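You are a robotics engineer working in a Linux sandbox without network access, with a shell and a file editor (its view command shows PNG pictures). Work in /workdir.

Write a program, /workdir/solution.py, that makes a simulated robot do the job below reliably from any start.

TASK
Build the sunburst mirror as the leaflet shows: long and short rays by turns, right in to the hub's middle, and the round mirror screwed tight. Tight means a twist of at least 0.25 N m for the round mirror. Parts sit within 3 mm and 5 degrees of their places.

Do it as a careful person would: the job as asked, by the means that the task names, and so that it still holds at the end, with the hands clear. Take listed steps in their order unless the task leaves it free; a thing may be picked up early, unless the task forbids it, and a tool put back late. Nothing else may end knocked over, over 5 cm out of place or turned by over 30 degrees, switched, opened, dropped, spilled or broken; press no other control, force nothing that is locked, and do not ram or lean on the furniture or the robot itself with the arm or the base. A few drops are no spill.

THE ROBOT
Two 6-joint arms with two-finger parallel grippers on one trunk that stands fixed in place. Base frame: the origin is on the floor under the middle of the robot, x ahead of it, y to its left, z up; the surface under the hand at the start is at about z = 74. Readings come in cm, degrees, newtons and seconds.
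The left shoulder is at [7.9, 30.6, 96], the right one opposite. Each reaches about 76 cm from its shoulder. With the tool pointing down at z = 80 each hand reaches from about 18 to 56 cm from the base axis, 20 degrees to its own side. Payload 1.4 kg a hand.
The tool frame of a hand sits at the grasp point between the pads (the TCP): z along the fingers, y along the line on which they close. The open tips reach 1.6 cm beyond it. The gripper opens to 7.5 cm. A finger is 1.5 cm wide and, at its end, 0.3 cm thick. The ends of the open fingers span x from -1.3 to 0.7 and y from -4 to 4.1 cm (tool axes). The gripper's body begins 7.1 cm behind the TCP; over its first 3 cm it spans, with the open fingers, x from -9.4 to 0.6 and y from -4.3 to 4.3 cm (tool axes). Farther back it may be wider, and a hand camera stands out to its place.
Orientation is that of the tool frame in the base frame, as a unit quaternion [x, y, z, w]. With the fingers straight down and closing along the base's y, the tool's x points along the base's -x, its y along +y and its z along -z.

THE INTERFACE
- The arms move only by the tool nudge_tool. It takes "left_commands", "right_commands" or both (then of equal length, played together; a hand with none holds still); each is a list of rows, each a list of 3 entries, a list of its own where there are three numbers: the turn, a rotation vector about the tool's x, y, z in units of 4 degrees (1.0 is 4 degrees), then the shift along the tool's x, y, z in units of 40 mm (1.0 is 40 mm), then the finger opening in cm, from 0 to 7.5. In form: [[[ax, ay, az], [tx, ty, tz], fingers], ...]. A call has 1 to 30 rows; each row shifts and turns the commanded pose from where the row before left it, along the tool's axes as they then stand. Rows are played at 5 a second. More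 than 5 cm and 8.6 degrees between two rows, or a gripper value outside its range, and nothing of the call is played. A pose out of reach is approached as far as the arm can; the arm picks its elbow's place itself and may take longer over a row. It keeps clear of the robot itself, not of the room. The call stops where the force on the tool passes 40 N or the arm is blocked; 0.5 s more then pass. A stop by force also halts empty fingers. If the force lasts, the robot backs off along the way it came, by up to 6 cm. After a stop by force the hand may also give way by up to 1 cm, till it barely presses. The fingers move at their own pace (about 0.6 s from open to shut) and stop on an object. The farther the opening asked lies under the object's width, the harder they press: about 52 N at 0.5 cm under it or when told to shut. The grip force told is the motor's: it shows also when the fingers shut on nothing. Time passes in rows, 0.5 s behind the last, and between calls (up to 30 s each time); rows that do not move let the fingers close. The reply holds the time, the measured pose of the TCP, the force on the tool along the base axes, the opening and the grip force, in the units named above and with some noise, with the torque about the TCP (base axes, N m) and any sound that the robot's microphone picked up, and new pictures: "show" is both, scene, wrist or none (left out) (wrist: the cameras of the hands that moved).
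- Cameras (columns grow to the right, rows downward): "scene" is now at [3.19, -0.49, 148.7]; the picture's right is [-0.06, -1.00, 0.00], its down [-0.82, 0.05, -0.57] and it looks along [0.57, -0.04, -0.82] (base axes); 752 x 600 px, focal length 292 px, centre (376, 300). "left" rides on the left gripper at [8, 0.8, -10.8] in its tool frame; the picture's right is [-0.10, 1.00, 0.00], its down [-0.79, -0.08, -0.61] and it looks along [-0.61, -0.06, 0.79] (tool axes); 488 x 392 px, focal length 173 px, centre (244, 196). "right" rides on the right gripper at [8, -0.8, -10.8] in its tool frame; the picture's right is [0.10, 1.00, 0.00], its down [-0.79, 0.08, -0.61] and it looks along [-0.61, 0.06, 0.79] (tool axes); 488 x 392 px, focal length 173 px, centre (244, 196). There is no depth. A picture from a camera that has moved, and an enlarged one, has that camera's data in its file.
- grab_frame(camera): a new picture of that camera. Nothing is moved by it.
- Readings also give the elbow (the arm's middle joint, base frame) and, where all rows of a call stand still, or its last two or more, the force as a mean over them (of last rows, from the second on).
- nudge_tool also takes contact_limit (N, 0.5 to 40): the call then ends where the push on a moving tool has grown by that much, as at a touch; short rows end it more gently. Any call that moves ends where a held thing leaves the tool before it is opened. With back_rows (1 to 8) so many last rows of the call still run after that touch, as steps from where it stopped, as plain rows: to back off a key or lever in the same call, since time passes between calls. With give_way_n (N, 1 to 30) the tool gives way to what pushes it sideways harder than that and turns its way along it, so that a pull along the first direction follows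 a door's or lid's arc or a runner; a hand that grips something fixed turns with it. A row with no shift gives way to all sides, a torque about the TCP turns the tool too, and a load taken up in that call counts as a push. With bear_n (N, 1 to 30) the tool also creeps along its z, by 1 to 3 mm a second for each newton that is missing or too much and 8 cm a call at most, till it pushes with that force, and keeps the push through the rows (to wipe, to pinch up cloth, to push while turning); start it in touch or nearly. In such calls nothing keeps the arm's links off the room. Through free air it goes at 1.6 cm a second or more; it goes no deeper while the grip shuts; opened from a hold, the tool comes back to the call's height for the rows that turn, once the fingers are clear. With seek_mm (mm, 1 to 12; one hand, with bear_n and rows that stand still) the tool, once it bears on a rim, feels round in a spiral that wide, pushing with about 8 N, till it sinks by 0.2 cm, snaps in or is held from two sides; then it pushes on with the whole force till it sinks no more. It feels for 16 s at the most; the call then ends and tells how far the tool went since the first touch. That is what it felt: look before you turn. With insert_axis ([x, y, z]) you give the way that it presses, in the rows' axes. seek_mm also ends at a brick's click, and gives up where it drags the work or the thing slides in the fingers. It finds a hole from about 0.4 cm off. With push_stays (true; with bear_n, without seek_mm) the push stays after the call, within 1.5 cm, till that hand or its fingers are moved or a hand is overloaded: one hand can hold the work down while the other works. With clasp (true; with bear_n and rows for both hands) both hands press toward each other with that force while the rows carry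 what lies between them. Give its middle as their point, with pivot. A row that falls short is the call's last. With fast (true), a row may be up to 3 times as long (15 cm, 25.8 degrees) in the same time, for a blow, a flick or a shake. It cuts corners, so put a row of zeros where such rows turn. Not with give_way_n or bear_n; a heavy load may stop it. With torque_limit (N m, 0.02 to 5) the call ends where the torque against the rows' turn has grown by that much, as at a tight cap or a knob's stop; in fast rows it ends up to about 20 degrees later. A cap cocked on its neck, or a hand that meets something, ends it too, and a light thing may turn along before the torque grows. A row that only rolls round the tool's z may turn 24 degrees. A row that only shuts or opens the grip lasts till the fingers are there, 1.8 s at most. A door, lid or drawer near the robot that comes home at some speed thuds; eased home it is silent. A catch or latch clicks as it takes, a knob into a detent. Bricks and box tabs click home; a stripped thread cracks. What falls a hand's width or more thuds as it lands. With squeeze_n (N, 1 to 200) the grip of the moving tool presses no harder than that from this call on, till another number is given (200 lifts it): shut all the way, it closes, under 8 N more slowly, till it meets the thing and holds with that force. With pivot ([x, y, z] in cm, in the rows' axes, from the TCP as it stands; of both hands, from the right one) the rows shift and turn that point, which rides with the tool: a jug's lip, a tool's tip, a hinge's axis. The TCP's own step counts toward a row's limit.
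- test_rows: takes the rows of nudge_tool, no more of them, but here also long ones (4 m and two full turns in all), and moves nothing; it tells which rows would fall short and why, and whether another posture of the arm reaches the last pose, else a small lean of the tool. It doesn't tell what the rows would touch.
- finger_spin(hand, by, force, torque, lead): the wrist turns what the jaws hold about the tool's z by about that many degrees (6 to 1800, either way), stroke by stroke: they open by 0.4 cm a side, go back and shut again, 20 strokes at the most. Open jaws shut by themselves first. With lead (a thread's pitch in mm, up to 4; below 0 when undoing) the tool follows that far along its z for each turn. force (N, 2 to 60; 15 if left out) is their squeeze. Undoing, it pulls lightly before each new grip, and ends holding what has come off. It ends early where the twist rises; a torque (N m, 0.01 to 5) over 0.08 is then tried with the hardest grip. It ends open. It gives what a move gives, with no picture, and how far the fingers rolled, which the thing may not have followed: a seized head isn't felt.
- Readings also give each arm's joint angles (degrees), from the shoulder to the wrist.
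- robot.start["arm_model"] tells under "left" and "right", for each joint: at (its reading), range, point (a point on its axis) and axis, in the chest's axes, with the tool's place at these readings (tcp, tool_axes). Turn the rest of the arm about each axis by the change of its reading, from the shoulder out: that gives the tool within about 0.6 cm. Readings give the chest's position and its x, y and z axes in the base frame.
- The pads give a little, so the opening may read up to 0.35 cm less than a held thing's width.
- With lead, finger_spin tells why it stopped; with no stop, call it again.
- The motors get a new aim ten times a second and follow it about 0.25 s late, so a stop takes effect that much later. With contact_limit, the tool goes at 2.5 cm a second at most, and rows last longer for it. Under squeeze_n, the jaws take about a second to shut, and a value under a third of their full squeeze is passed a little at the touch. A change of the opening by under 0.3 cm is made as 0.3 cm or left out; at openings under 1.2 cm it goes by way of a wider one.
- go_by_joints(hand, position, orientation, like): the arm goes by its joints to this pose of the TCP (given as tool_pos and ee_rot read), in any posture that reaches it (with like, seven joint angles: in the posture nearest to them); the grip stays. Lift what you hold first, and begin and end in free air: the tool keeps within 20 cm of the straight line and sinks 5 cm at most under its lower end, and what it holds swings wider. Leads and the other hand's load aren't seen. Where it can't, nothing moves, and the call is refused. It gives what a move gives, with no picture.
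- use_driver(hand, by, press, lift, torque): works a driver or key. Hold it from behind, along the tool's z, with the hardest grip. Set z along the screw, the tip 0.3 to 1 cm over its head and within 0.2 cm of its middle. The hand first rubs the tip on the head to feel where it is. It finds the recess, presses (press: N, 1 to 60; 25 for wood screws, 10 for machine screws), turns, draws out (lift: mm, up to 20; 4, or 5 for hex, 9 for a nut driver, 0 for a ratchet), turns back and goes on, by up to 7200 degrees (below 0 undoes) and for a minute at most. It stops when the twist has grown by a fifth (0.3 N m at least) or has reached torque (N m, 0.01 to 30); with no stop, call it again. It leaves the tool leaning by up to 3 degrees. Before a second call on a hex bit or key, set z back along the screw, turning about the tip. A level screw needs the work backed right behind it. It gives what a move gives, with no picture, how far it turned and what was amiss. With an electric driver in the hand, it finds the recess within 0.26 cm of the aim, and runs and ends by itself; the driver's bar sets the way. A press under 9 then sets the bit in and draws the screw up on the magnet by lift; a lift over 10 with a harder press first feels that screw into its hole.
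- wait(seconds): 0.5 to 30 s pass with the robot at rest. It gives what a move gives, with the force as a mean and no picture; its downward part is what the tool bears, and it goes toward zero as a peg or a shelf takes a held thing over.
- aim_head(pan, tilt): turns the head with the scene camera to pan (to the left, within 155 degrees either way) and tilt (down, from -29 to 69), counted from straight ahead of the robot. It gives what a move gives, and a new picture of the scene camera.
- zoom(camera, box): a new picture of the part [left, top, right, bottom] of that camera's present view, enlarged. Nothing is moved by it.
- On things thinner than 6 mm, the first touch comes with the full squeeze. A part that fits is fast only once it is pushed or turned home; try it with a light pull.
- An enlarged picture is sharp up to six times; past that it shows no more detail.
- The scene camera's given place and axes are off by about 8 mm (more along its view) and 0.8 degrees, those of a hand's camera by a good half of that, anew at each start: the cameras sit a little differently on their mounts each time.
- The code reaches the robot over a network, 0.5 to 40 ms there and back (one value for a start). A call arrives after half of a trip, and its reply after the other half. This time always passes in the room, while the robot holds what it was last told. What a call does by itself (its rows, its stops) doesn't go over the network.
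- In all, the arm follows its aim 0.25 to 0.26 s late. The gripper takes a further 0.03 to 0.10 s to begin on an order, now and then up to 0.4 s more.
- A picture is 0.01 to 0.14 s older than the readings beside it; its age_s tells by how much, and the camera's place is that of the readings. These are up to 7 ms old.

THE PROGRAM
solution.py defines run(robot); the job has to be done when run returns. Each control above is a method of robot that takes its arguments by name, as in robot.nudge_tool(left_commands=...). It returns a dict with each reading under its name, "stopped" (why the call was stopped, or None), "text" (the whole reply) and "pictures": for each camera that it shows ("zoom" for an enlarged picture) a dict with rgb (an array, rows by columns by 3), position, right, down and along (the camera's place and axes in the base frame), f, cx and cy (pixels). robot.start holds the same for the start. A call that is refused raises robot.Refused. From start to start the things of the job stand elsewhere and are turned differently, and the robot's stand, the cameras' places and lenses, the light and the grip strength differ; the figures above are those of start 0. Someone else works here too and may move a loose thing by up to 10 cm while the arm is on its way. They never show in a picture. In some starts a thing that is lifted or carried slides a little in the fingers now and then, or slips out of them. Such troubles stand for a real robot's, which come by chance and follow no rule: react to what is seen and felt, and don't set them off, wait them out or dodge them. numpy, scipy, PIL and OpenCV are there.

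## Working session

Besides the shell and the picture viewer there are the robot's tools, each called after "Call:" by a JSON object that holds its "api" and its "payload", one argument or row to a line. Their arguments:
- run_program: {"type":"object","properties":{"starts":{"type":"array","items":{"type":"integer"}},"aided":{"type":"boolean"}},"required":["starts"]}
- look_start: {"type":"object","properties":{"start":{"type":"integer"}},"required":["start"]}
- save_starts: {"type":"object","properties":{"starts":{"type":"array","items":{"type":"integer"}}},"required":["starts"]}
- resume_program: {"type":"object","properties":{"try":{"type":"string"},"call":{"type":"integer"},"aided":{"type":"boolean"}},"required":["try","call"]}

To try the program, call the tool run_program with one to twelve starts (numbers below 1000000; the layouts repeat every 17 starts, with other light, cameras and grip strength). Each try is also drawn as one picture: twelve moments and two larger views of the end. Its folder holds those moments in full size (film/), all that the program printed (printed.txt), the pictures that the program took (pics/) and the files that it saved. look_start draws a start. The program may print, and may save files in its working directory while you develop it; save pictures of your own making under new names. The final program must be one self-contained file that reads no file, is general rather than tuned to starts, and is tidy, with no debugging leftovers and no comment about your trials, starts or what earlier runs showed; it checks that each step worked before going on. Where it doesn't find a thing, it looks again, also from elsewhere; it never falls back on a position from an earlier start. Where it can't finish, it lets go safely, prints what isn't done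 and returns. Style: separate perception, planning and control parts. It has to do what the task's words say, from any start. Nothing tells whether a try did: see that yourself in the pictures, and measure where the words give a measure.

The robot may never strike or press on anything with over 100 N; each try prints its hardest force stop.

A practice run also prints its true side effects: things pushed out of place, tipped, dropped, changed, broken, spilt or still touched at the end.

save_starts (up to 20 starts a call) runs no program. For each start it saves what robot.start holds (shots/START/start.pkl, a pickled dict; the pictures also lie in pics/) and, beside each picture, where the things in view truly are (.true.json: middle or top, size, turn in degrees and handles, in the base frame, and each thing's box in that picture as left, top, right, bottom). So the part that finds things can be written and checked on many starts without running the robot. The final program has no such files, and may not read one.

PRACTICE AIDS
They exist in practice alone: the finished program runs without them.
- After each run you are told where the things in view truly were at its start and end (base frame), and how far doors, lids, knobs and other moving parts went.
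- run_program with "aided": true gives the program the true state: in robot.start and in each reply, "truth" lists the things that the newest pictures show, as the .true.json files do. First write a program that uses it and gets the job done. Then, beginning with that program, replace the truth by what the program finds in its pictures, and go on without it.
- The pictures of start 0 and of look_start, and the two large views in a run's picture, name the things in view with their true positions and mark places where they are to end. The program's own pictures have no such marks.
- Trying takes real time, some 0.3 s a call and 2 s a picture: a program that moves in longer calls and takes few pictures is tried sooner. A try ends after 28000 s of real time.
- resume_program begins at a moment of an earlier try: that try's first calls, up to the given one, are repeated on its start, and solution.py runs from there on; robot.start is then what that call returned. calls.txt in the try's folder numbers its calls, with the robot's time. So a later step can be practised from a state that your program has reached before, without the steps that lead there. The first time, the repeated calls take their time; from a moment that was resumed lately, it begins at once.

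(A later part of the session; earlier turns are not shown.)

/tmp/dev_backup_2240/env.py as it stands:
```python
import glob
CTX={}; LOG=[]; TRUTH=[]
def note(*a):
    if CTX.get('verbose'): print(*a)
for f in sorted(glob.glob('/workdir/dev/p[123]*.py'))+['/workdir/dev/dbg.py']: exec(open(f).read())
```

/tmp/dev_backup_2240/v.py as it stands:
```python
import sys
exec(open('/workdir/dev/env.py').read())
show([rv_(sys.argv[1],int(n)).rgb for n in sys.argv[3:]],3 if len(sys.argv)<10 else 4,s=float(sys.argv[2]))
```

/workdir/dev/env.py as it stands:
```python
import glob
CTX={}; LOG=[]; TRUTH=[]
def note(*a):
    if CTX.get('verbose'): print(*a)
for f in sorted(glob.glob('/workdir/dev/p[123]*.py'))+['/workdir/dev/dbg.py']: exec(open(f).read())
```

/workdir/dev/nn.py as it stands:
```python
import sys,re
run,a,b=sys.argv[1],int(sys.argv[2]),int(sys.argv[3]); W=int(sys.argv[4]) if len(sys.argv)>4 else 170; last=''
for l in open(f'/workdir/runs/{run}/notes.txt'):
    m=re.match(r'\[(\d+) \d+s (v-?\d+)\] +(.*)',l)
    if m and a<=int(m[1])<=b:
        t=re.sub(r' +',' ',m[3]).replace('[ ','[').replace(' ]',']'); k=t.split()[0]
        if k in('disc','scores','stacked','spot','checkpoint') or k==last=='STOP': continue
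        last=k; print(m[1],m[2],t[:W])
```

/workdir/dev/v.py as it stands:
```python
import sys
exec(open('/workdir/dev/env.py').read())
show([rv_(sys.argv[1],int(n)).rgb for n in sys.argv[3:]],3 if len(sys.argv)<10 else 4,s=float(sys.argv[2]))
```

View /tmp/a.png

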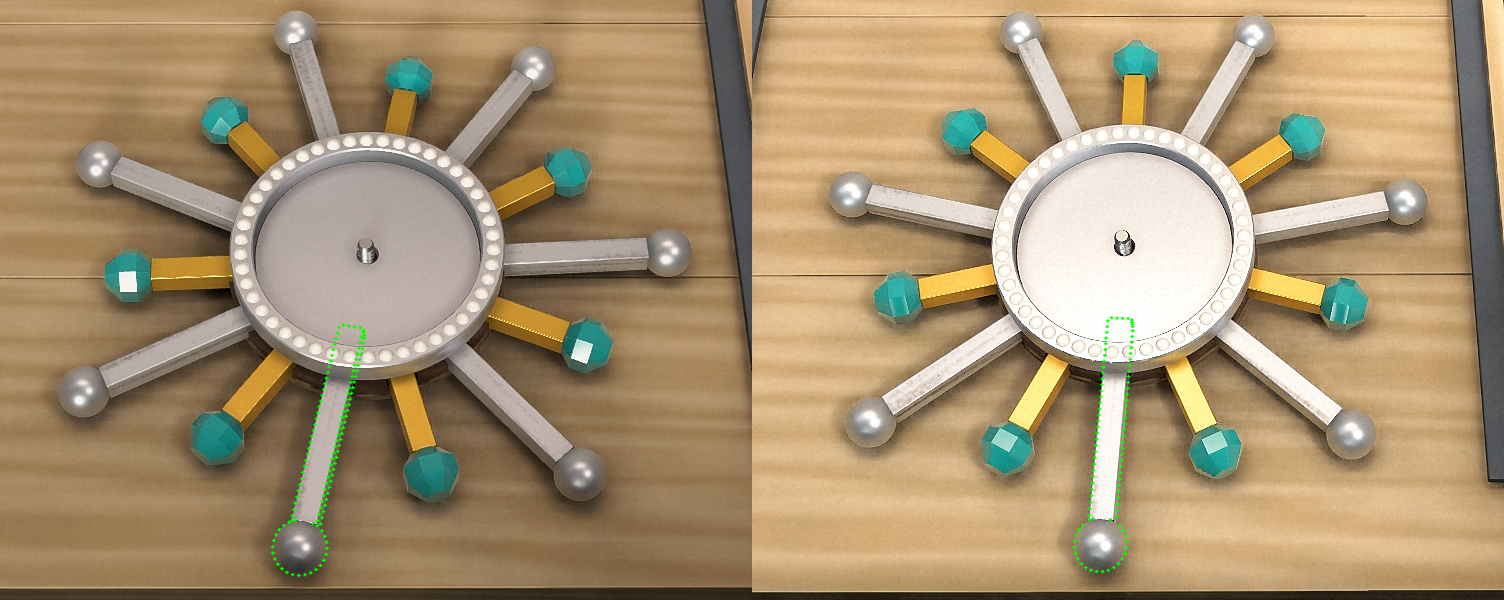

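```bash
cd /workdir/dev && cat p3c_plan.py p5_job.py
```

```text
# ---------------------------------------------------------------------------
# Planning: room on the table, grasps and the order of the work
# ---------------------------------------------------------------------------

LEANS = (0.0, 8.0, 15.0, 21.0, 26.0, 31.0, -10.0, -20.0)
FAR_LEANS = LEANS + (38.0, 45.0, -30.0, -40.0)
MIRROR_LEANS = (15.0, 22.0, 29.0)
SUN_RADIUS = BOSS_RADIUS + RAY_LENGTH["long"]
STUD_GRIP = np.array([0.1, 0.0, FINGER_END - 1.0])
RAKE_TIP = np.array([0.4, 0.0, FINGER_END])
GRIP_ALONG = {"long": (4.8, 4.8), "short": (4.3, 4.7)}
DISC_GRIPS = {"plate": (3.2, 1.05), "mirror": (7.4, 5.7)}
HAND_BALLS = np.array([[x, y * sense, z, radius] for sense in (1, -1) for x, y, z, radius in (
    (0.2, 4.0, -1.0, 1.9), (-0.2, 5.4, -5.6, 2.2), (-7.6, 3.8, -6.4, 3.8), (8.4, 0.0, -12.5, 2.6), (-4.3, 0.0, -17.0, 4.4))])
NEVER = 1000.0


def hand_points(opening):
    """Points on the fingers, the palm and the camera, in the tool's frame."""
    finger = np.concatenate([low + share * (high - low) for low, high in zip(FINGER, FINGER[1:])
                             for share in (0.0, 0.25, 0.5, 0.75)])
    finger = finger + [0.0, opening / 2 + 0.05, 0.0]
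    palm = [[x, y, -7.1] for x in np.linspace(-9.4, 0.6, 6) for y in np.linspace(-4.5, 4.5, 5)]
    rails = [[x, y, z] for x in (-9.0, -4.5, 0.0) for y in (-6.0, 6.0) for z in (-9.5, -16.0)]
    camera = [[x, y, z] for x, z in ((6.4, -9.4), (8.1, -10.7), (9.8, -12.0), (8.0, -15.0)) for y in (-3.0, 0.0, 3.0)]
    return np.concatenate([finger, finger * [1, -1, 1], palm, rails, camera])


def hand_sweep(opening, width):
    """Points that the hand passes as it comes in with this opening and shuts to this width."""
    return np.concatenate([hand_points(width)] + [hand_points(opening) - [0.0, 0.0, back] for back in (0.0, 1.2, 2.4)])


def trunk_gap(side, joints):
    """How far the hand stays from the platform and the posts that the arms stand on."""
    x, y, z = carry(tool_pose(side, joints), HAND_BALLS[:, :3]).T
    platform = np.linalg.norm(np.maximum([x - 15.0, np.abs(y) - 43.0, np.abs(z - 82.65) - 2.95], 0.0), axis=0)
    post = np.linalg.norm(np.maximum([np.hypot(x - 6.0, np.abs(y) - 30.0) - 3.9, z - 101.7], 0.0), axis=0)
    return float((np.minimum(platform, post) - HAND_BALLS[:, 3]).min())


def ray_hold(kind, reverse, lean, depth=0.5):
    """The tool's pose in the frame of a held ray. Unless reversed, the camera faces the blunt end."""
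    along = GRIP_ALONG[kind][reverse] - (kind == "short" and not reverse) * min(lean, 0.0) ** 2 / 800.0
    return shift(along, 0.0, -depth) @ turn(z=180.0 * reverse) @ DOWN @ turn(y=-lean) @ shift(*-PINCH)


def plate_hold(sense, lean):
    """The tool's pose in the frame of the plate, with one finger inside its rim."""
    return shift(6.1, 0.0, 0.6) @ turn(z=90.0 * sense) @ DOWN @ turn(y=-lean) @ shift(*-PINCH + [0.5, 0.0, 0.0])


def mirror_hold(lean):
    """The tool's pose in the frame of the mirror. A lean keeps the wrist still while the hand turns."""
    return shift(z=0.92) @ DOWN @ turn(y=-lean) @ shift(-0.12, 0.0, -1.05)


def posture(side, point, local, pitch, tilt, roll):
    """The tool's pose with these wrist angles that brings its local point to the given point."""
    swing = bearing(point - arm_root(side))
    for _ in range(6):
        axes = turn(z=swing) @ turn(y=pitch - 90.0) @ turn(z=tilt) @ turn(x=roll) @ HAND
        axes[:3, 3] = 0.0
        pose = shift(*point) @ axes @ inverse(shift(*local))
        swing = bearing(place_of(pose @ HAND_BACK) - arm_root(side))
    return pose


def raised(joints, rise, farthest=60.0):
    """The joints with the wrist so much higher, and drawn in as far as that takes."""
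    polar = to_polar(joints)
    polar[1:3] = min(polar[1], farthest), polar[2] + rise
    while rise > 0 and polar[1] > 20.0 and from_polar(polar)[2] < JOINT_LOW[2]:
        polar[1] -= 0.25
    return from_polar(polar)


class Grasp:
    """A way to take a part: the arm, its style of hold, the tool's pose in the part's frame."""

    def __init__(self, side, style, hold, cost, opening, sway=0.0, yaw=0.0):
        self.side, self.style, self.hold, self.cost, self.opening = side, style, hold, cost, opening
        self.sway, self.yaw = sway, yaw

    def pose(self, part):
        rest = upright(part.pose) if part.kind in RAYS else part.pose
        return rest @ turn(z=self.yaw) @ turn(x=self.sway) @ self.hold


class Planner:
    """Chooses grasps, places and ways that the arms can reach and that leave the hands room."""

    def __init__(self, calibration, bench):
        self.calibration, self.bench = calibration, bench
        self.spot = None
        self.tried = []

    def relief(self, without=(), margin=0.0):
        return Relief(self.bench.ground, [p for p in self.bench.parts() if p not in without], margin)

    def strain(self, side, pose):
        """A cost for how near the pose brings the arm to its joints' limits or to the trunk."""
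        joints = self.calibration.joints(side, pose)
        room = joint_room(joints)
        gap = trunk_gap(side, joints) if room >= 2.0 and place_of(pose)[0] < 42.0 else 4.0
        if room < 2.0 or gap < 1.2:
            return NEVER
        return 0.2 * max(0.0, 12.0 - room) + 0.12 * max(0.0, 54.0 - joints[2]) + max(0.0, 4.0 - gap) ** 2

    def route(self, side, start, goal, body, without=()):
        """The lowest way between two postures on which the body's points stay well clear."""
        relief = self.relief(without, 1.5)
        lowest = [carry(self.calibration.tool(side, joints), body)[:, 2].min() for joints in (start, goal)]
        least = min(2.0, trunk_gap(side, start), trunk_gap(side, goal)) - 0.1
        for farthest in (60.0, 45.0, 35.0):
            for level in np.arange(min(lowest), max(*lowest, TABLE + 16.0) + 1.0):
                ends = [raised(joints, max(0.0, level - low), farthest) for joints, low in zip((start, goal), lowest)]
                middle = swing_path(side, *ends, 3.3)
                if all(relief.clearance(carry(self.calibration.tool(side, j), body)) > 1.5 and trunk_gap(side, j) > least
                       for j in middle):
                    return swing_path(side, start, ends[0], 2.2) + middle + swing_path(side, ends[1], goal, 2.2)
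        return None

    def viewpoint(self, side, target, body, roll, distance=19.0, tilt=0.0, steepest=180.0):
        """The most upright pose from which the hand's camera sees the target beyond the fingers."""
        local = place_of(self.calibration.mount(side)) + distance * unit([-0.15, 0.0, 1.0])
        relief = self.relief(margin=1.0)
        for pitch in np.arange(steepest, 115.0, -5.0):
            pose = posture(side, target, local, pitch, tilt, roll)
            if self.strain(side, pose) < NEVER and relief.clearance(carry(pose, body)) > 1.5:
                return pose
        return None

    def in_zone(self, points, spot, margin=0.0):
        """Whether any point lies where the rays will be or on the hub's way to this spot."""
        way = np.linspace(place_of(self.bench.hub.pose), spot, 10)
        gaps = np.linalg.norm(points[:, None, :2] - way[:, :2], axis=2) - margin
        return gaps[:, -1].min() < SUN_RADIUS + 0.6 or gaps.min() < (SUN_RADIUS if self.bench.filled else HUB_RADIUS) + 0.6

    def in_the_way(self, spot):
        return [part for part in self.bench.loose if self.in_zone(carry(part.pose, part.model.hull), spot)]

    def choose_spot(self):
        """Sets where the hub is to lie, with room for the rays and near both arms; True if it must move."""
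        bench, here = self.bench, place_of(self.bench.hub.pose)
        edge, things = (cv2.distanceTransform(cells.astype(np.uint8), cv2.DIST_L2, 0) * CELL
                        for cells in (bench.table | (bench.ground > TABLE), bench.ground <= TABLE))
        room = np.minimum(edge - SUN_RADIUS + BALL, things - SUN_RADIUS)

        def far(place):
            return max(45.0, *(flat_distance(place, arm_root(side)) for side in SIDES))

        def cost(place):
            crowded = 6.0 * max(0.0, 1.5 - lookup(room, place)) + 0.7 * len(self.in_the_way(place))
            return far(place) + crowded + 0.05 * flat_distance(place, here)

        places = [np.array([x, y, TABLE]) for x in np.arange(37.0, 56.0, 0.5) for y in np.arange(-14.0, 14.0, 0.5)]
        enough = min(1.5, max(lookup(room, place) for place in places)) - 0.5
        best = min((place for place in places if lookup(room, place) >= enough), key=cost)
        if bench.filled:
            stays = far(here) < 56.0 and (lookup(room, here) > -0.3 or not bench.lacking("long"))
        else:
            stays = far(here) < max(far(best), 48.0) + 1.2 and lookup(room, here) > enough - 0.4 and here[0] > 36.0
        note("spot", here, lookup(room, here), far(here), best, lookup(room, best), far(best), stays)  #dbg
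        self.spot = here if stays else best
        return not stays

    def drag(self):
        """The arm and the first and last pose of its tool that draw the hub by its stud to the spot."""
        hub, relief, hand, best = self.bench.hub, self.relief([self.bench.hub], 0.5), hand_points(3.0), (NEVER, None)
        move = shift(*(self.spot - place_of(hub.pose)) * [1, 1, 0])
        for side, roll, pitch in itertools.product(SIDES, range(-100, 101, 10), range(180, 125, -5)):
            first = posture(side, carry(hub.pose, [0.0, 0.0, STUD_TOP]), STUD_GRIP, pitch, 0.0, roll)
            cost = (180 - pitch) * (1.0 + abs(sind(roll))) / 5.0
            for pose in (first, move @ first, shift(z=3.5) @ first) if cost < best[0] else ():
                cost += self.strain(side, pose) + NEVER * (relief.clearance(carry(pose, hand)) < 0.0)
            best = min(best, (cost, (side, first, move @ first)), key=lambda option: option[0])
        return best[1]

    @staticmethod
    def styles(part, leans=LEANS):
        near = [side for side in SIDES if flat_distance(place_of(part.pose), arm_root(side)) < 80.0]
        return list(itertools.product(near, (False, True), leans))

    def crowding(self, without):
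        """A measure of how much a hand that comes in along its fingers and shuts would touch."""
        cores, plain, roomy = (self.relief(without, margin) for margin in (-0.5, 0.0, 0.5))

        def measure(tool, sweep):
            points = carry(tool, sweep)
            if cores.clearance(points) < -0.3 or roomy.clearance(points[sweep[:, 2] < -4.0]) < 0.0:
                return NEVER
            return 0.8 * plain.overlap(points) + 0.15 * roomy.overlap(points)

        return measure

    def ray_grasps(self, ray, styles, most_sway, swayed=None):
        """The best grasp in each style that can take the ray where it lies; a hand that is swayed prefers to stay so."""
        pose, grasps = upright(ray.pose), []
        if self.relief([ray], -0.25).clearance(ray.core) < -1.0:
            return grasps
        crowding, sweeps = self.crowding([ray]), {opening: hand_sweep(opening, 1.2) for opening in (3.6, 2.6, 2.1)}
        sways = [0.0] + [s * a for a in np.arange(7.0, most_sway + 0.1, 7.0) for s in (1, -1)]
        for style in styles:
            side, reverse, lean = style
            best = Grasp(side, None, None, NEVER, None)
            again = sum(1.0 + 2.0 * (other[:2] == style[:2]) + 2.0 * (other == style) for other in ray.tried)
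            for sway, depth in itertools.product(sways, (0.5, 0.2, -0.1)):
                skew = abs(wrap(roll_of(ray.pose) - sway, 90.0))
                cost = again + 1.5 * reverse + (lean / 18.0) ** 2 + (sway / 10.0) ** 2 + 8.0 * (0.5 - depth) ** 2
                cost += max(0.0, skew - 27.0) + (0.3 * abs(sway - swayed) if swayed else 0.0)
                if cost < best.cost:
                    hold = ray_hold(ray.kind, reverse, lean, depth)
                    tool = pose @ turn(x=sway) @ hold
                    cost += self.strain(side, tool)
                    for opening, sweep in sweeps.items():
                        total = cost + (3.6 - opening) ** 2
                        total += crowding(tool, sweep) if total < best.cost else 0.0
                        if total < best.cost:
                            best = Grasp(side, style, hold, total, opening, sway)
            if best.cost < NEVER:
                grasps.append(best)
        return grasps

    def grasp_again(self, part, grasp):
        """The grasp of the same style that suits the part's new pose; None if there is none."""
        if part.kind not in RAYS:
            return grasp
        return next(iter(self.ray_grasps(part, [grasp.style], max(21.0, abs(grasp.sway) + 7.0), grasp.sway)), None)

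    def easiest_grasp(self, parts):
        """The part and the grasp that are best for just moving one of these parts; None if none can be taken."""
        options = [(part, grasp) for part in parts for grasp in (
            self.ray_grasps(part, self.styles(part, FAR_LEANS), 28.0) if part.kind in RAYS else self.disc_grasps(part))]
        return min(options, key=lambda option: option[1].cost, default=None)

    def rake(self, part):
        """The arm and the first and last pose of its shut fingers that draw a far part nearer; None if there are none."""
        middle, hull = carry(part.pose, part.model.balance) - [0.0, 0.0, 0.3], carry(part.pose, part.model.hull)
        side = min(SIDES, key=lambda side: flat_distance(middle, arm_root(side)))
        inward, hand = unit((arm_root(side) - middle) * [1, 1, 0]), hand_points(0.0)
        whole, around = self.relief(margin=0.25), self.relief([part], 0.5)
        inland = widened(self.bench.table, -3.0)

        def barred(way):
            moved = hull + (way + 1.0) * inward
            return around.clearance(moved) < -0.4 or not lookup(inland, moved).all()

        def steepest(way, roll, relief):
            for pitch in range(175, 115, -5):
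                pose = posture(side, middle + way * inward, RAKE_TIP, pitch, 0.0, roll)
                if all(self.strain(side, shift(z=rise) @ pose) < NEVER for rise in (0.0, 3.0)):
                    return pose if relief.clearance(carry(pose, hand)) > 0.0 else None
            return None

        room = next(filter(barred, np.arange(0.0, 9.0, 0.5)), 9.0)
        for roll in (90.0, -90.0, 70.0, -70.0, 45.0, -45.0, 20.0, -20.0, 0.0) if room > 2.5 else ():
            first = next((pose for pose in (steepest(-way, roll, whole) for way in np.arange(2.0, 6.0, 0.5)) if pose is not None), None)
            way = [steepest(share * (room - 1.5), roll, around) for share in (0.0, 0.3, 0.6, 1.0)]
            if all(pose is not None for pose in [first] + way):
                return side, first, way[-1]
        return None

    def slot_costs(self, kind, slots, styles, without):
        """For each style and slot, how hard it is to put a ray in."""
        relief, hand, costs = self.relief(without), hand_points(2.4), {}
        around = self.relief([self.bench.hub, *without], 0.5)
        for slot in slots:
            pose = self.bench.hub.pose @ slot_pose(slot)
< truncated lines 270-286 >
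...ce(carry(tool, hand)) > 0.0 for relief in reliefs):
                best = (cost, (side, hold))
        return best[1]

    def next_ray(self, kind, most_sway=21.0):
        """The ray to put in next, with its grasp and slot; None if none can go in as it lies."""
        rays = self.bench.loose_of(kind)
        grasps = [self.ray_grasps(ray, self.styles(ray), most_sway) for ray in rays]
        styles = {grasp.style for found in grasps for grasp in found}
        best = (math.inf, None)
        for slots in self.bench.slot_choices(kind) if styles else ():
            costs = self.slot_costs(kind, slots, styles, rays)
            options = [[min(((g.cost + costs[g.style, slot], g) for g in found), key=lambda o: o[0], default=(NEVER, None))
                        for slot in slots] for found in grasps]
            table = np.array([[min(cost, NEVER) for cost, _ in row] for row in options])
            rows, columns = linear_sum_assignment(table)
            pairs = [(r, c) for r, c in zip(rows, columns) if table[r, c] < NEVER]
            for r, c in sorted(pairs, key=lambda pair: self.urgency(rays[pair[0]]) + table[pair]):
                grasp, total = options[r][c][1], table[rows, columns].sum()
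                if total < best[0] and min(self.slot_costs(kind, [slots[c]], [grasp.style], [rays[r]]).values()) < NEVER:
                    best = (total, (rays[r], grasp, slots[c]))
        return best[1]

    def resting_place(self, side, load):
        """The poses of tool and part that lay the held part on free ground where it is easy to take again."""
        bench, relief, hand = self.bench, self.relief(margin=2.0), hand_points(7.4 if load.kind == "mirror" else 2.6)
        free = widened(bench.table, -2.0) & (relief.heights < np.minimum(grown(bench.floor, -1.5), MAT_TOP) + 0.1)
        held, again, rolls = load.pose, [inverse(load.pose)], (0.0,)
        if load.kind in RAYS:
            held = held @ turn(x=90.0 * round(roll_of(DOWN @ held) / -90.0))
            again = [ray_hold(load.kind, *style) for style in ((False, 0.0), (False, 26.0), (True, 0.0))]
            rolls = (0.0, 15.0, -15.0)
        best = (NEVER, None)
        for reach, swing, yaw in itertools.product(range(22, 52, 3), range(-80, 81, 6), range(0, 360, 30)):
            place = arm_root(side) + reach * heading(swing)
            if not lookup(free, place):
                continue
            pose = shift(*place[:2], lookup(bench.floor, place)) @ turn(z=yaw)
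            pose = lying(load.kind, place, yaw, bench.floor) if load.kind in RAYS else pose
            hull = carry(pose, load.model.hull)
            if lookup(free, hull).all() and not self.in_zone(hull, self.spot, 2.0):
                later = sum(min(self.strain(side, pose @ hold), 6.0) for hold in again) + abs(reach - 36.0) / 10.0
                later += flat_distance(place, self.spot) / 30.0
                for roll in rolls if later < best[0] else ():
                    tool = shift(z=0.3) @ pose @ turn(x=roll) @ inverse(held)
                    cost = later + self.strain(side, tool) + (roll / 15.0) ** 2 + (tilt_of(tool) / 25.0) ** 2
                    if cost < best[0] and relief.clearance(carry(tool, hand)) > -0.15:
                        best = (cost, (tool, pose))
        return best[1]

    def best_yaw(self, side, pose, hold, sweep, without=()):
        """The cost and the yaw, about the axis of a round part at this pose, that suit the hold best."""
        relief, options = self.relief(without, 0.5), []
        for yaw in range(0, 360, 10):
            tool = pose @ turn(z=yaw) @ hold
            joints, points = self.calibration.joints(side, tool), carry(tool, sweep)
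            cost = self.strain(side, tool) + self.strain(side, shift(z=2.0) @ tool) + to_polar(joints)[1] / 20.0 + abs(joints[5]) / 100.0
            options.append((cost + relief.overlap(points) + NEVER * (relief.clearance(points[sweep[:, 2] < -4.0]) < 0.0), yaw))
        return min(options)

    def disc_grasps(self, part, goal=None):
        """The grasps, best first, that can take the plate or the mirror and bring it to the goal."""
        opening, width = DISC_GRIPS[part.kind]
        sweep, grasps = hand_sweep(opening, width), []
        if part.kind == "plate":
            holds = {(sense, lean): plate_hold(sense, lean) for sense in (1, -1) for lean in (0.0, 12.0, 24.0)}
        else:
            holds = {(1, lean): mirror_hold(lean) for lean in MIRROR_LEANS}
        for side, (style, hold) in itertools.product(SIDES, holds.items()):
            cost, yaw = self.best_yaw(side, part.pose, hold, sweep, [part])
            if cost < NEVER and goal is not None:
                cost += self.best_yaw(side, goal, hold, hand_points(width), [part])[0]
            cost += (style[1] / 10.0) ** 2 + 3.0 * part.tried.count((side, *style))
            grasps.append(Grasp(side, (side, *style), hold, cost, opening, yaw=yaw))
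        return sorted((grasp for grasp in grasps if grasp.cost < NEVER), key=lambda grasp: grasp.cost)

    def stroke(self, side, centre, holds):
        """Which of the holds gives the mirror the widest turn, with its first and last yaw."""
        ahead, options = bearing(centre - arm_root(side)), []
        for hold, half in itertools.product(holds, range(95, 10, -5)):
            tools = [shift(*centre) @ turn(z=ahead + share * half) @ hold for share in (-1.0, -0.5, 0.0, 0.5, 1.0)]
            if min(joint_room(self.calibration.joints(side, tool)) for tool in tools) > 6.0:
                options.append((half - 2.0 * tilt_of(hold), hold, ahead + half, ahead - half))
        return max(options, key=lambda option: option[0])[1:] if options else None

    def urgency(self, ray):
        """Lower for rays that lie near the hub or on top of others, which go first."""
        middle = carry(ray.pose, ray.model.ball / 2)
        return -20.0 * (flat_distance(middle, place_of(self.bench.hub.pose)) < 21.0) - 10.0 * (middle[2] > TABLE + 2.6)




# ---------------------------------------------------------------------------
# Control: moves that all steps share
# ---------------------------------------------------------------------------

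SQUARE_GRIP = 1.2
GRIP_WIDTHS = {"long": (0.8, 1.9), "short": (0.8, 1.9), "plate": (0.6, 1.6), "mirror": (5.2, 6.2)}


class Lost(Exception):
    """A part isn't where it was expected."""


class Hands:
    """Both arms, one at work at a time, and the part that is held, with its pose in the tool's frame."""

    def __init__(self, robot):
        self.link = Link(robot)
        CTX['link'] = self.link  #dbg
        self.calibration = Calibration({
            side: inverse(tool_pose(side, read_joints(side, robot.start))) @ camera_pose(robot.start["pictures"][side])
            for side in SIDES})
        self.arms = {side: Arm(self.link, side, self.calibration) for side in SIDES}
        self.head = Head(self.link, self.calibration)
        self.bench = Bench()
        self.planner = Planner(self.calibration, self.bench)
        self.active, self.load = None, None

    @staticmethod
    def rest(side):
        return arm_joints(side, shift(14.0, 57.0 * SIDES[side], 100.0) @ turn(z=75.0 * SIDES[side]) @ DOWN)

    def park(self, arm):
        if np.abs(arm.joints - self.rest(arm.side)).max() > 5.0:
            self.go(arm, self.rest(arm.side))

    def take_arm(self, side):
        for other in self.arms.values():
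            if other.side != side:
                self.park(other)
        self.active = self.arms[side]
        return self.active

    def clear(self):
        """Lays down or lets go what is held, and takes both hands out of the way."""
        arm = self.active
        if self.load and arm.width > GRIP_WIDTHS[self.load.kind][0]:
            arm.follow(swing_path(arm.side, arm.joints, raised(arm.joints, 2.5), 1.0))
            self.lay_down(arm)
        elif arm and arm.opening == 0.0:
            self.release(arm)
        for arm in self.arms.values():
            self.park(arm)

    def body(self, arm):
        """Points on the hand and on what it holds."""
        held = [carry(self.load.pose, self.load.model.hull)] if self.load else []
        return np.concatenate([hand_points(max(arm.opening, arm.width))] + held)

    def go(self, arm, joints):
        """Takes the arm to these joints, with room for a held part to slide lower."""
        body = self.body(arm)
        body = np.r_[body, body + [0.0, 0.0, 1.0]] if self.load else body
        path = self.planner.route(arm.side, arm.joints, joints, body)
        if path is None:
            raise Blocked("no free way")
        arm.roam(path)

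    def travel(self, arm, pose):
        joints = arm.solve(pose)
        if joint_room(joints) < -8.0:
            raise Blocked("out of reach")
        self.go(arm, joints)

    def face(self, arm, target, roll, distances=(18.0, 22.0, 27.0)):
        """Brings the hand's camera over the target, with about this roll of the wrist."""
        roll = float(np.clip(roll, -100.0, 100.0))
        for distance, share in itertools.product(distances, (1.0, 0.6, 0.0)):
            pose = self.planner.viewpoint(arm.side, target, self.body(arm), roll * share, distance)
            if pose is not None:
                return self.travel(arm, pose)
        raise Blocked("no place to look from")

    def sight(self, arm, part):
        """Finds a loose part with the hand's camera. If it seems sunk into the floor, the arm errs: gives that shift."""
        view = arm.look(outline_points(part, 1.8))
        amend_view(view, guess=part.pose, kind=part.kind)  #dbg
        floor = Relief(self.bench.floor, [], -1.0)
        fit = locate_ray(view, part, floor) if part.kind in RAYS else locate_disc(view, part)
        note("  see", twist(inverse(part.pose) @ fit.pose), fit.support, fit.count, "pitch %.1f" % -math.degrees(math.asin(fit.pose[2, 0])), truth_near(part.kind, fit.pose))  #dbg
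        part.exact = fit.support > 0.55 and fit.count >= 25
        if not part.exact:
            raise Lost(f"a {NAMES[part.kind]} isn't where it was seen")
        error = shift(z=np.clip(floor.clearance(carry(fit.pose, part.model.hull)), -0.7, 0.0))
        part.pose = inverse(error) @ fit.pose
        return error

    def hover(self, arm, part, grasp):
        """Goes over the part and finds it; gives the grasp as it suits then, and the arm's error."""
        for _ in range(3):
            arm.opening, above = grasp.opening, grasp.pose(part) @ shift(z=-4.0)
            self.travel(arm, above)
            note(part.kind, place_of(part.pose), grasp.style, grasp.sway, grasp.yaw, grasp.opening, grasp.cost)  #dbg
            error = self.sight(arm, part)
            grasp = self.planner.grasp_again(part, grasp)
            if grasp is None:
                raise Blocked(f"a {NAMES[part.kind]} can't be taken as planned")
            off = twist(inverse(above) @ grasp.pose(part) @ shift(z=-4.0))
            if norm(off[:3]) < 1.3 and norm(off[3:]) < 12.0:
                return grasp, error
        raise Lost(f"a {NAMES[part.kind]} doesn't stay where it is seen")

    def pick(self, part, grasp):
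        arm = self.take_arm(grasp.side)
        part.tried.append(grasp.style)
        grasp, error = self.hover(arm, part, grasp)
        arm.opening, pose = grasp.opening, error @ grasp.pose(part)
        arm.glide(pose @ shift(z=-2.5), 1.0)
        arm.glide(pose, 1.0)
        arm.settle(pose @ shift(*PINCH), shift(*PINCH), COARSE * (1.0 if part.kind in RAYS else 0.7))
        arm.grip(0.0)
        note("  width", arm.width, twist(inverse(pose) @ arm.pose), grasp.sway, grasp.opening, grasp.cost)  #dbg
        held = inverse(grasp.hold)
        if part.kind in RAYS:
            slid = twist(grasp.hold @ inverse(arm.pose) @ error @ part.pose)[:3] * [1, 0, 1]
            roll = wrap(roll_of(part.pose) - grasp.sway, 90.0) if arm.width > SQUARE_GRIP else 0.0
            held = held @ shift(*slid) @ turn(x=roll)
        least, most = GRIP_WIDTHS[part.kind]
        part.exact = False
        if not least < arm.width < most:
            raise Lost(f"the fingers missed a {NAMES[part.kind]}")
        self.bench.loose.remove(part)
        self.load = Part(part.kind, held)
        arm.glide(arm.pose @ shift(z=-2.5), 1.0)
        self.check_load(arm)
        return arm

    def check_load(self, arm):
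        if arm.width < GRIP_WIDTHS[self.load.kind][0]:
            raise Lost(f"a {NAMES[self.load.kind]} slipped from the fingers")

    def release(self, arm, spare=1.3):
        """Opens the fingers by so much and draws the hand back along them."""
        arm.grip(min(arm.width + spare, 7.4))
        self.load = None
        arm.glide(arm.pose @ shift(z=-3.0), 1.5)

    def set_down_here(self, arm):
        room = self.planner.relief().clearance(carry(arm.pose, self.body(arm)))
        arm.glide(shift(z=-max(room - 0.2, 0.0)) @ arm.pose, 1.0)
        self.release(arm)

    def lay_down(self, arm):
        """Lays the held part on free ground."""
        kind, place = self.load.kind, self.planner.resting_place(arm.side, self.load)
        if place is None:
            self.set_down_here(arm)
            raise Blocked(f"no room to lay a {NAMES[kind]} down")
        tool, pose = place
        note("  lay", kind, twist(pose), tilt_of(tool))  #dbg
        self.travel(arm, shift(z=2.5) @ tool)
        self.check_load(arm)
        arm.glide(tool, 0.8)
        self.release(arm, 1.5)
        self.bench.loose.append(Part(kind, pose))

    def move_aside(self, parts):
        """Brings one of these parts to where it is out of the way and easy to take."""
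        choice = self.planner.easiest_grasp(parts)
        part, grasp = choice or (min(parts, key=lambda part: len(part.tried)), None)
        if grasp is None or grasp.cost > 16.0 and ("rake",) not in part.tried and self.planner.rake(part):
            self.rake(part)
        else:
            self.lay_down(self.pick(part, grasp))

    def rake(self, part):
        """Draws a part that can't be taken where it lies nearer, with the shut fingers."""
        part.tried.append(("rake",))
        plan = self.planner.rake(part)
        if plan is None:
            raise Blocked(f"a {NAMES[part.kind]} lies where it can't be taken")
        side, first, last = plan
        arm, seen = self.take_arm(side), carry(part.pose, part.model.balance)
        note("rake", part.kind, seen, side, twist(first), tilt_of(first), twist(last), tilt_of(last))  #dbg
        arm.opening = 0.0
        self.travel(arm, shift(z=3.0) @ first)
        error = self.sight(arm, part)
        error = error @ shift(*carry(part.pose, part.model.balance) - seen)
        arm.glide(error @ first, 1.0)
        arm.settle(error @ first @ shift(*RAKE_TIP), shift(*RAKE_TIP), 1.5 * COARSE)
        arm.glide(error @ last, 0.8, RAKE_TIP)
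        arm.glide(shift(z=3.0) @ arm.pose, 1.0)
        arm.opening, part.exact = 3.0, False
        raise Lost(f"a {NAMES[part.kind]} had to be drawn nearer")
```

```bash
cd /workdir/dev && python nn.py 040_start2 490 510 230 | grep -v ' seat ' ; python nn.py 039_start15 218 275 200 | grep -v ' seat '; ls ../runs/040_start2/cp_* ../runs/039_start15/cp_*; cat p3_kin.py
```

```text
490 v134 end [-0.27 0.05 0.09 0.04 -0.2 0.24]
495 v135 check [0.26 0.15 -0.18 0.05 -0.32 0.32] 0.80 907
495 v135 TRUE hub [37.2, -3.0, 75.6] 29.00 gaps 80:0.24 131:0.02 -152:-0.01 -178:0.01 105:0.10 30:0.36 -47:-0.06 -125:-0.05 -99:0.00 -73:-0.06 3:0.12 -21:0.20 54:0.04
496 v135 short [20.21 -22.22 76.] ('right', False, 0.0) -28.00 0.00 2.60 19.08
497 v136 see [0.08 -0.7 -0.44 0.89 -1.22 0.54] 0.82 86 pitch -1.2 true tilt 0 dz -0.35
497 v136 TROUBLE a short ray can't be taken as planned 
503 v141 hub [36.66 -2.71 73.7 -0.11 -0.57 3.38] 0.81 1031
503 v141 SURVEY 13 [] {'long': 0, 'short': 1, 'plate': 1, 'mirror': 1} amiss []
503 v141 TRUE hub [37.2, -3.0, 75.6] 29.00 gaps 80:0.24 131:0.02 -152:-0.01 -178:0.01 105:0.10 30:0.36 -47:-0.06 -125:-0.05 -99:0.00 -73:-0.06 3:0.12 -21:0.20 54:0.04
503 v141 TROUBLE a short ray lies where it can't be taken 
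508 v146 hub [36.66 -2.71 73.7 -0.12 -0.56 3.37] 0.81 1035
508 v146 SURVEY 13 [] {'long': 0, 'short': 1, 'plate': 1, 'mirror': 1} amiss []
508 v146 TRUE hub [37.2, -3.0, 75.6] 29.00 gaps 80:0.24 131:0.02 -152:-0.01 -178:0.01 105:0.10 30:0.36 -47:-0.06 -125:-0.05 -99:0.00 -73:-0.06 3:0.12 -21:0.20 54:0.04
508 v146 TROUBLE a short ray lies where it can't be taken 
219 v66 held [0. 0. 0.06 0.13 0.37 -0.11] 0.97 59 hub [-0.04 0.11 -0.03 0.04 0.01 0.01] 0.92 221
219 v66 in [0.63 0.12 0.09 -0.23 -1.35 -0.23]
220 v66 end [-0.08 0. 0.03 0.07 -0.63 0.09]
225 v67 check [0.12 -0.2 -0.07 0.17 -0.26 0.17] 0.89 530
225 v67 TRUE hub [37.0, 0.4, 75.6] -154.00 gaps 129:-0.01 -128:0.00 77:0.05 -24:-0.01 26:0.25 -77:-0.03
225 v67 TROUBLE a long ray lies where it can't be taken 
230 v72 hub [37.02 0.84 73.75 0.76 -0.87 1.22] 0.91 813
230 v72 SURVEY 6 [] {'long': 1, 'short': 7, 'plate': 1, 'mirror': 1} amiss []
230 v72 TRUE hub [37.0, 0.4, 75.6] -154.00 gaps 129:-0.01 -128:0.00 77:0.05 -24:-0.01 26:0.25 -77:-0.03
230 v72 SLOT 7 long -178.78
231 v72 long [21.95 25.53 76.14] ('left', True, -10.0) 21.00 0.00 3.60 14.58
232 v73 see [0.92 0.33 0.18 0.84 0.22 0.84] 0.98 129 pitch 5.1 true tilt 5 dz 0.10
232 v73 TROUBLE a long ray can't be taken as planned 
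238 v78 hub [37.01 0.84 73.76 0.75 -0.82 1.22] 0.91 810
238 v78 SURVEY 6 [] {'long': 1, 'short': 7, 'plate': 1, 'mirror': 1} amiss []
238 v78 TRUE hub [37.0, 0.4, 75.6] -154.00 gaps 129:-0.01 -128:0.00 77:0.05 -24:-0.01 26:0.25 -77:-0.03
238 v78 TROUBLE a long ray lies where it can't be taken 
243 v83 hub [37.02 0.84 73.76 0.77 -0.85 1.22] 0.91 811
243 v83 SURVEY 6 [] {'long': 1, 'short': 7, 'plate': 1, 'mirror': 1} amiss []
243 v83 TRUE hub [37.0, 0.4, 75.6] -154.00 gaps 129:-0.01 -128:0.00 77:0.05 -24:-0.01 26:0.25 -77:-0.03
243 v83 TROUBLE a long ray lies where it can't be taken 
248 v88 hub [37.01 0.84 73.76 0.75 -0.82 1.22] 0.91 810
248 v88 SURVEY 6 [] {'long': 1, 'short': 7, 'plate': 1, 'mirror': 1} amiss []
248 v88 TRUE hub [37.0, 0.4, 75.6] -154.00 gaps 129:-0.01 -128:0.00 77:0.05 -24:-0.01 26:0.25 -77:-0.03
248 v88 TROUBLE a long ray lies where it can't be taken 
253 v93 hub [37.02 0.84 73.76 0.74 -0.85 1.22] 0.91 811
253 v93 SURVEY 6 [] {'long': 1, 'short': 7, 'plate': 1, 'mirror': 1} amiss []
253 v93 TRUE hub [37.0, 0.4, 75.6] -154.00 gaps 129:-0.01 -128:0.00 77:0.05 -24:-0.01 26:0.25 -77:-0.03
253 v93 TROUBLE a long ray lies where it can't be taken 
258 v98 hub [37.02 0.84 73.76 0.77 -0.84 1.23] 0.91 812
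258 v98 SURVEY 6 [] {'long': 1, 'short': 7, 'plate': 1, 'mirror': 1} amiss []
258 v98 TRUE hub [37.0, 0.4, 75.6] -154.00 gaps 129:-0.01 -128:0.00 77:0.05 -24:-0.01 26:0.25 -77:-0.03
258 v98 SLOT 7 long -178.78
259 v98 long [21.69 26.11 76.09] ('left', True, -20.0) 21.00 0.00 3.60 17.59
260 v99 see [0.39 0.22 0.26 0.71 0.22 0.8] 0.98 129 pitch 4.8 true tilt 5 dz 0.20
272 v99 width 1.09 [0.19 -0.23 -0.21 0.38 0.45 -0.25] 28.00 3.60 27.95
275 v100 held [-0.04 0.04 0.2 0.3 1.25 0.07] 0.94 60 hub [0.01 -0.17 0.02 0.18 -0.03 -0.15] 0.83 493
../runs/039_start15/cp_225.pkl
../runs/039_start15/cp_233.pkl
../runs/039_start15/cp_238.pkl
../runs/039_start15/cp_243.pkl
../runs/039_start15/cp_248.pkl
../runs/039_start15/cp_253.pkl
../runs/039_start15/cp_295.pkl
../runs/039_start15/cp_3.pkl
../runs/039_start15/cp_48.pkl
../runs/039_start15/cp_484.pkl
../runs/039_start15/cp_542.pkl
../runs/039_start15/cp_66.pkl
../runs/039_start15/cp_704.pkl
../runs/040_start2/cp_111.pkl
../runs/040_start2/cp_3.pkl
../runs/040_start2/cp_322.pkl
../runs/040_start2/cp_45.pkl
../runs/040_start2/cp_498.pkl
../runs/040_start2/cp_503.pkl
../runs/040_start2/cp_508.pkl
../runs/040_start2/cp_513.pkl
../runs/040_start2/cp_518.pkl
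../runs/040_start2/cp_523.pkl
../runs/040_start2/cp_528.pkl
../runs/040_start2/cp_533.pkl
../runs/040_start2/cp_64.pkl
# ---------------------------------------------------------------------------
# Planning: the arm's kinematics and paths
# ---------------------------------------------------------------------------

SIDES = {"left": 1.0, "right": -1.0}
UPPER_ARM, FOREARM, WRIST = 26.4, math.hypot(24.5, 6.0), 7.4
FOREARM_BEND = bearing((24.5, 6.0))
HAND = turn(y=90.0) @ shift(4.395, 0.0, 16.625)
HAND_BACK = inverse(HAND)
DOWN = turn(y=180.0)
JOINT_LOW = np.array([-135.0, -70.0, 32.0, -83.0, -80.0, -113.0])
JOINT_HIGH = np.array([135.0, 105.0, 160.0, 83.0, 80.0, 113.0])


def arm_root(side):
    return np.array([6.0, 30.0 * SIDES[side], 96.0])


def to_polar(joints):
    """Swing, reach and height of the wrist, pitch, tilt and roll of the hand."""
    pitch = joints[1] + joints[2] + joints[3]
    links = ((UPPER_ARM, joints[1]), (FOREARM, joints[1] + joints[2] - FOREARM_BEND), (WRIST, pitch))
    reach = 2.0 + sum(length * sind(angle) for length, angle in links)
    height = sum(length * cosd(angle) for length, angle in links)
    return np.array([joints[0], reach, height, pitch, joints[4], joints[5]])


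def from_polar(polar):
    """The joints for a polar pose. Beyond the arm's reach the elbow comes out straight."""
    swing, reach, height, pitch, tilt, roll = polar
    r, z = reach - 2.0 - WRIST * sind(pitch), height - WRIST * cosd(pitch)
    cosine = (r * r + z * z - UPPER_ARM ** 2 - FOREARM ** 2) / (2 * UPPER_ARM * FOREARM)
    bend = math.degrees(math.acos(max(-1.0, min(1.0, cosine))))
    shoulder = bearing((z, r)) - bearing((UPPER_ARM + FOREARM * cosd(bend), FOREARM * sind(bend)))
    elbow = bend + FOREARM_BEND
    return np.array([swing, shoulder, elbow, pitch - shoulder - elbow, tilt, roll])


def tool_pose(side, joints):
    swing, reach, height, pitch, tilt, roll = to_polar(joints)
    wrist = shift(*arm_root(side)) @ turn(z=swing) @ shift(reach, 0.0, height)
    return wrist @ turn(y=pitch - 90.0) @ turn(z=tilt) @ turn(x=roll) @ HAND


def arm_joints(side, pose):
    wrist = pose @ HAND_BACK
    offset = place_of(wrist) - arm_root(side)
    swing = bearing(offset)
    axes = turn(z=-swing) @ wrist
    pitch = (bearing((axes[0, 0], -axes[2, 0])) + 90.0) % 360.0
    tilt = math.degrees(math.asin(max(-1.0, min(1.0, axes[1, 0]))))
    roll = bearing((axes[1, 1], -axes[1, 2]))
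    return from_polar([swing, math.hypot(offset[0], offset[1]), offset[2], pitch, tilt, roll])


def elbow_place(side, joints):
    reach = 2.0 + UPPER_ARM * sind(joints[1])
    return arm_root(side) + reach * heading(joints[0]) + [0.0, 0.0, UPPER_ARM * cosd(joints[1])]


def joint_room(joints):
    """Degrees left to the nearest joint limit; negative if the pose can't be taken."""
    return float(np.minimum(joints - JOINT_LOW, JOINT_HIGH - joints).min())


def slopes(function, values, step=0.01):
    """A function's value and its derivatives by each of the values."""
    base = function(values)
    return base, np.array([function(values + step * e) - base for e in np.eye(len(values))]).T / step


def read_joints(side, reply):
    """The joint readings, refined with the finer readings of tool and elbow."""
    told, sign = reply[side + "_joint angles"], -SIDES[side]
    rough = np.array([sign * told[0], told[1], told[3], told[4], sign * (90.0 - told[5]), sign * told[6]])
    tool = shift(*reply[side + "_tool_pos"])
    tool[:3, :3] = Rotation.from_quat(reply[side + "_ee_rot"]).as_matrix()

    def misfit(joints):
        off = twist(inverse(tool) @ tool_pose(side, joints))
        elbow = elbow_place(side, joints) - reply[side + "_elbow"]
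        return np.r_[(joints - rough) / 0.03, off[:3] / 0.01, off[3:] / 0.04, elbow / 0.01]

    error, slope = slopes(misfit, rough)
    return rough - np.linalg.lstsq(slope, error, rcond=None)[0]


def eased(count):
    """Shares of a way for so many rows, starting and ending slowly."""
    speed = np.minimum(np.minimum(np.arange(count), np.arange(count)[::-1]) + 1.0, 3.0)
    return np.cumsum(speed) / speed.sum()


def sampled(side, joints_at, pace):
    """Joints along a way, at most pace cm and twice as many degrees apart."""
    poses = [tool_pose(side, joints_at(t)) for t in np.linspace(0.0, 1.0, 9)]
    steps = [twist(inverse(a) @ b) for a, b in zip(poses, poses[1:])]
    rows = 8 * max(max(norm(s[:3]), norm(s[3:]) / 2.1) for s in steps) / pace
    return [joints_at(t) for t in eased(math.ceil(rows + min(rows, 2.0)) or 1)]


def swing_path(side, start, goal, pace):
    a, b = to_polar(start), to_polar(goal)
    return sampled(side, lambda t: from_polar(a + t * (b - a)), pace)


def straight_path(side, start, goal, pace, pivot=(0.0, 0.0, 0.0)):
    """The pivot, a point of the tool, goes straight while the tool turns evenly about it."""
    a, b = (tool_pose(side, joints) @ shift(*pivot) for joints in (start, goal))
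    run, spin = place_of(b) - place_of(a), twist(inverse(a) @ b)[3:]
    back = inverse(shift(*pivot))
    return sampled(side, lambda t: arm_joints(side, shift(*run * t) @ a @ turn(*spin * t) @ back), pace)


def camera_pose(picture):
    pose = shift(*picture["position"])
    axes = np.array([picture["right"], picture["down"], picture["along"]]).T
    pose[:3, :3] = Rotation.from_matrix(axes).as_matrix()
    return pose
```

```bash
cd /workdir/dev && sed -n 265,290p p3c_plan.py; cat p2c_bench.py; ls ../runs/040_start2/ | head -5; ls ../runs/040_start2/film ../runs/040_start2/pics | head -30
```

```text
        """For each style and slot, how hard it is to put a ray in."""
        relief, hand, costs = self.relief(without), hand_points(2.4), {}
        around = self.relief([self.bench.hub, *without], 0.5)
        for slot in slots:
            pose = self.bench.hub.pose @ slot_pose(slot)
            free = around.clearance(carry(pose @ shift(0.3, 0.0, 0.3), RAYS[kind].hull[8:])) > 0.0
            for style in styles:
                tool = pose @ shift(0.4, 0.0, 0.2) @ ray_hold(kind, *style[1:])
                cost = self.strain(style[0], shift(z=1.5) @ tool) + 4.0 * self.tried.count((style, slot))
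                clear = free and cost < NEVER and relief.clearance(carry(tool, hand)) > 0.0
                costs[style, slot] = cost if clear else NEVER
        return costs

    def push_hold(self, slot):
        """The arm and the hold that suit a ray which lies in this slot; None if there are none."""
        bench, kind, hand, best = self.bench, self.bench.filled[slot], hand_sweep(2.4, 2.4), (NEVER, None)
        reliefs = self.relief(), Relief(bench.floor, [bench.hub] + bench.stacked, 0.5)
        for side, reverse, lean in itertools.product(SIDES, (False, True), LEANS):
            hold = shift(1.2 * (kind == "long")) @ ray_hold(kind, reverse, lean, 0.3)
            tool = bench.hub.pose @ slot_pose(slot) @ hold
            cost = self.strain(side, tool) + self.strain(side, tool @ shift(z=-3.0)) + 1.5 * reverse + (lean / 18.0) ** 2
            if cost < best[0] and all(relief.clearance(carry(tool, hand)) > 0.0 for relief in reliefs):
                best = (cost, (side, hold))
        return best[1]

    def next_ray(self, kind, most_sway=21.0):
# ---------------------------------------------------------------------------
# Perception: what lies where on the table
# ---------------------------------------------------------------------------

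CELL = 0.25
GRID_CORNER = np.array([8.0, -70.0])
GRID_SHAPE = (336, 560)
COUNTS = {"long": SLOTS // 2, "short": SLOTS // 2, "plate": 1, "mirror": 1}
NAMES = {"long": "long ray", "short": "short ray", "plate": "pearl plate", "mirror": "round mirror"}


def cell_of(points):
    """Column and row of the table's grid; rows run along x and columns along y."""
    return ((np.asarray(points)[..., :2] - GRID_CORNER) / CELL)[..., ::-1]


def place_at(column, row, height):
    return np.array([*(GRID_CORNER + np.array([row, column]) * CELL), height])


def lookup(grid, points):
    cells = np.clip(np.round(cell_of(points)).astype(int), 0, np.array(GRID_SHAPE[::-1]) - 1)
    return grid[cells[..., 1], cells[..., 0]]


def paint(grid, centre, radius, value):
    cv2.circle(grid, np.round(4 * cell_of(centre)).astype(int).tolist(), round(4 * radius / CELL), float(value), -1, shift=2)


def grown(grid, margin):
    """The grid with its high values spread by the margin, or its low ones if that is negative."""
    size = 2 * round(abs(margin) / CELL) + 1
    disc = cv2.getStructuringElement(cv2.MORPH_ELLIPSE, (size, size))
    return cv2.dilate(grid, disc) if margin > 0 else cv2.erode(grid, disc)


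def lying(kind, middle, yaw, floor):
    """The pose in which a ray with this middle and yaw comes to rest on the floor."""
    model = RAYS[kind]
    blunt, along = middle - heading(yaw) * model.length / 2, model.bulk[:, 0]
    least = lookup(floor, blunt + np.outer(along, heading(yaw))) + model.bulk[:, 4]
    pitches = np.arange(-0.3, 0.3, 0.005)
    heights = (least - np.outer(pitches, along)).max(1)
    best = np.argmin(heights + pitches * model.balance[0])
    return shift(*blunt[:2], heights[best]) @ turn(z=yaw) @ turn(y=-math.degrees(pitches[best]))


def resting(model, middle, floor):
    """The pose in which a round part with this middle comes to rest on the floor."""
    spread = np.concatenate([ring(share * model.radius, 0.0, 16) for share in (0.2, 0.4, 0.6, 0.8, 0.95)])
    pitches = np.concatenate([ring(size, 0.0, 24) for size in np.arange(0.0, 0.3, 0.02)])
    heights = (lookup(floor, middle + spread) - pitches @ spread.T).max(1)
    x, y, _ = np.degrees(pitches[heights.argmin()])
    return shift(*middle[:2], heights.min()) @ turn(y, -x)


class Part:
    """A part of the job. exact: a close look gave its pose. tried: the styles in which it was sought."""

    def __init__(self, kind, pose):
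        self.kind, self.pose = kind, pose
        self.exact, self.tried = False, []

    @property
    def model(self):
        return MODELS[self.kind]

    @property
    def core(self):
        return carry(self.pose, self.model.bulk[:, :3])

    def overlaps(self, other):
        """Whether the other part is of this kind and takes up much the same room."""
        gaps = np.linalg.norm(self.core[:, None, :2] - other.core[:, :2], axis=2)
        return other.kind == self.kind and (gaps.min(1) < 0.9).mean() > 0.4

    def recall(self, earlier):
        """Takes over what was learnt about this part if it still lies as before."""
        for other in earlier:
            if other.kind == self.kind and np.abs(other.core - self.core)[:, :2].max() < 1.2:
                self.tried = other.tried
                if other.exact:
                    self.pose, self.exact = other.pose, True


class Relief:
    """The heights of the ground and of the parts on it."""

    def __init__(self, ground, parts, margin=0.0):
        discs = [(*place[:2], place[2] + rise, radius) for part in parts
                 for place, (radius, rise) in zip(part.core, part.model.bulk[:, 3:])]
        heights = np.zeros_like(ground)
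        for disc in sorted(discs, key=lambda disc: disc[2]):
            paint(heights, disc[:2], disc[3], disc[2])
        self.heights = grown(np.maximum(heights, ground), margin)

    def clearance(self, points):
        return float((points[:, 2] - lookup(self.heights, points)).min())

    def overlap(self, points):
        """About how many of the points lie in something."""
        return float(np.clip((lookup(self.heights, points) - points[:, 2]) / 0.5, 0.0, 1.0).sum())


class Bench:
    """What is known of the table: its ground, the hub with what sits on it, and the loose parts."""

    def __init__(self):
        self.table = np.zeros(GRID_SHAPE, bool)
        self.floor = np.full(GRID_SHAPE, TABLE, np.float32)
        self.ground = self.floor.copy()
        self.hub = None
        self.filled = {}
        self.stacked = []
        self.loose = []
        self.tight = False

    def built(self):
        """The hub and all that sits on it."""
        seated = [Part(kind, self.hub.pose @ slot_pose(slot)) for slot, kind in self.filled.items()]
        return [self.hub] + seated + self.stacked if self.hub else []

    def move_hub(self, pose):
        for part in self.stacked:
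            part.pose = shift(*place_of(pose) - place_of(self.hub.pose)) @ part.pose
        self.hub.pose = pose

    def parts(self):
        return self.built() + self.loose

    def loose_of(self, kind):
        return [part for part in self.loose if part.kind == kind]

    def lacking(self, kind):
        """How many parts of this kind have yet to go on the hub."""
        return COUNTS[kind] - sum(part.kind == kind for part in self.built())

    def next_kind(self):
        return next((kind for kind in COUNTS if self.lacking(kind) > 0), None)

    def slot_choices(self, kind):
        """The sets of free slots that this kind of ray may fill: long and short go by turns."""
        starts = {(slot + (other != kind)) % 2 for slot, other in self.filled.items()} or {0, 1}
        return [[slot for slot in range(start, SLOTS, 2) if slot not in self.filled] for start in sorted(starts)]


calls.txt
cp_111.pkl
cp_3.pkl
cp_322.pkl
cp_45.pkl
../runs/040_start2/film:
00_0s.png
01_44s.png
02_90s.png
03_145s.png
04_216s.png
05_334s.png
06_462s.png
07_641s.png
08_753s.png
09_852s.png
10_863s.png
11_874s.png

../runs/040_start2/pics:
000_left.json
000_left.png
000_right.json
000_right.png
000_scene.json
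000_scene.png
004_scene.json
004_scene.png
005_scene.json
005_scene.png
006_zoom.json
006_zoom.png
007_zoom.json
007_zoom.png
008_zoom.json
```

```bash
cd /workdir/dev && python v.py 040_start2 1 136 137
```

```text
(no output)
```

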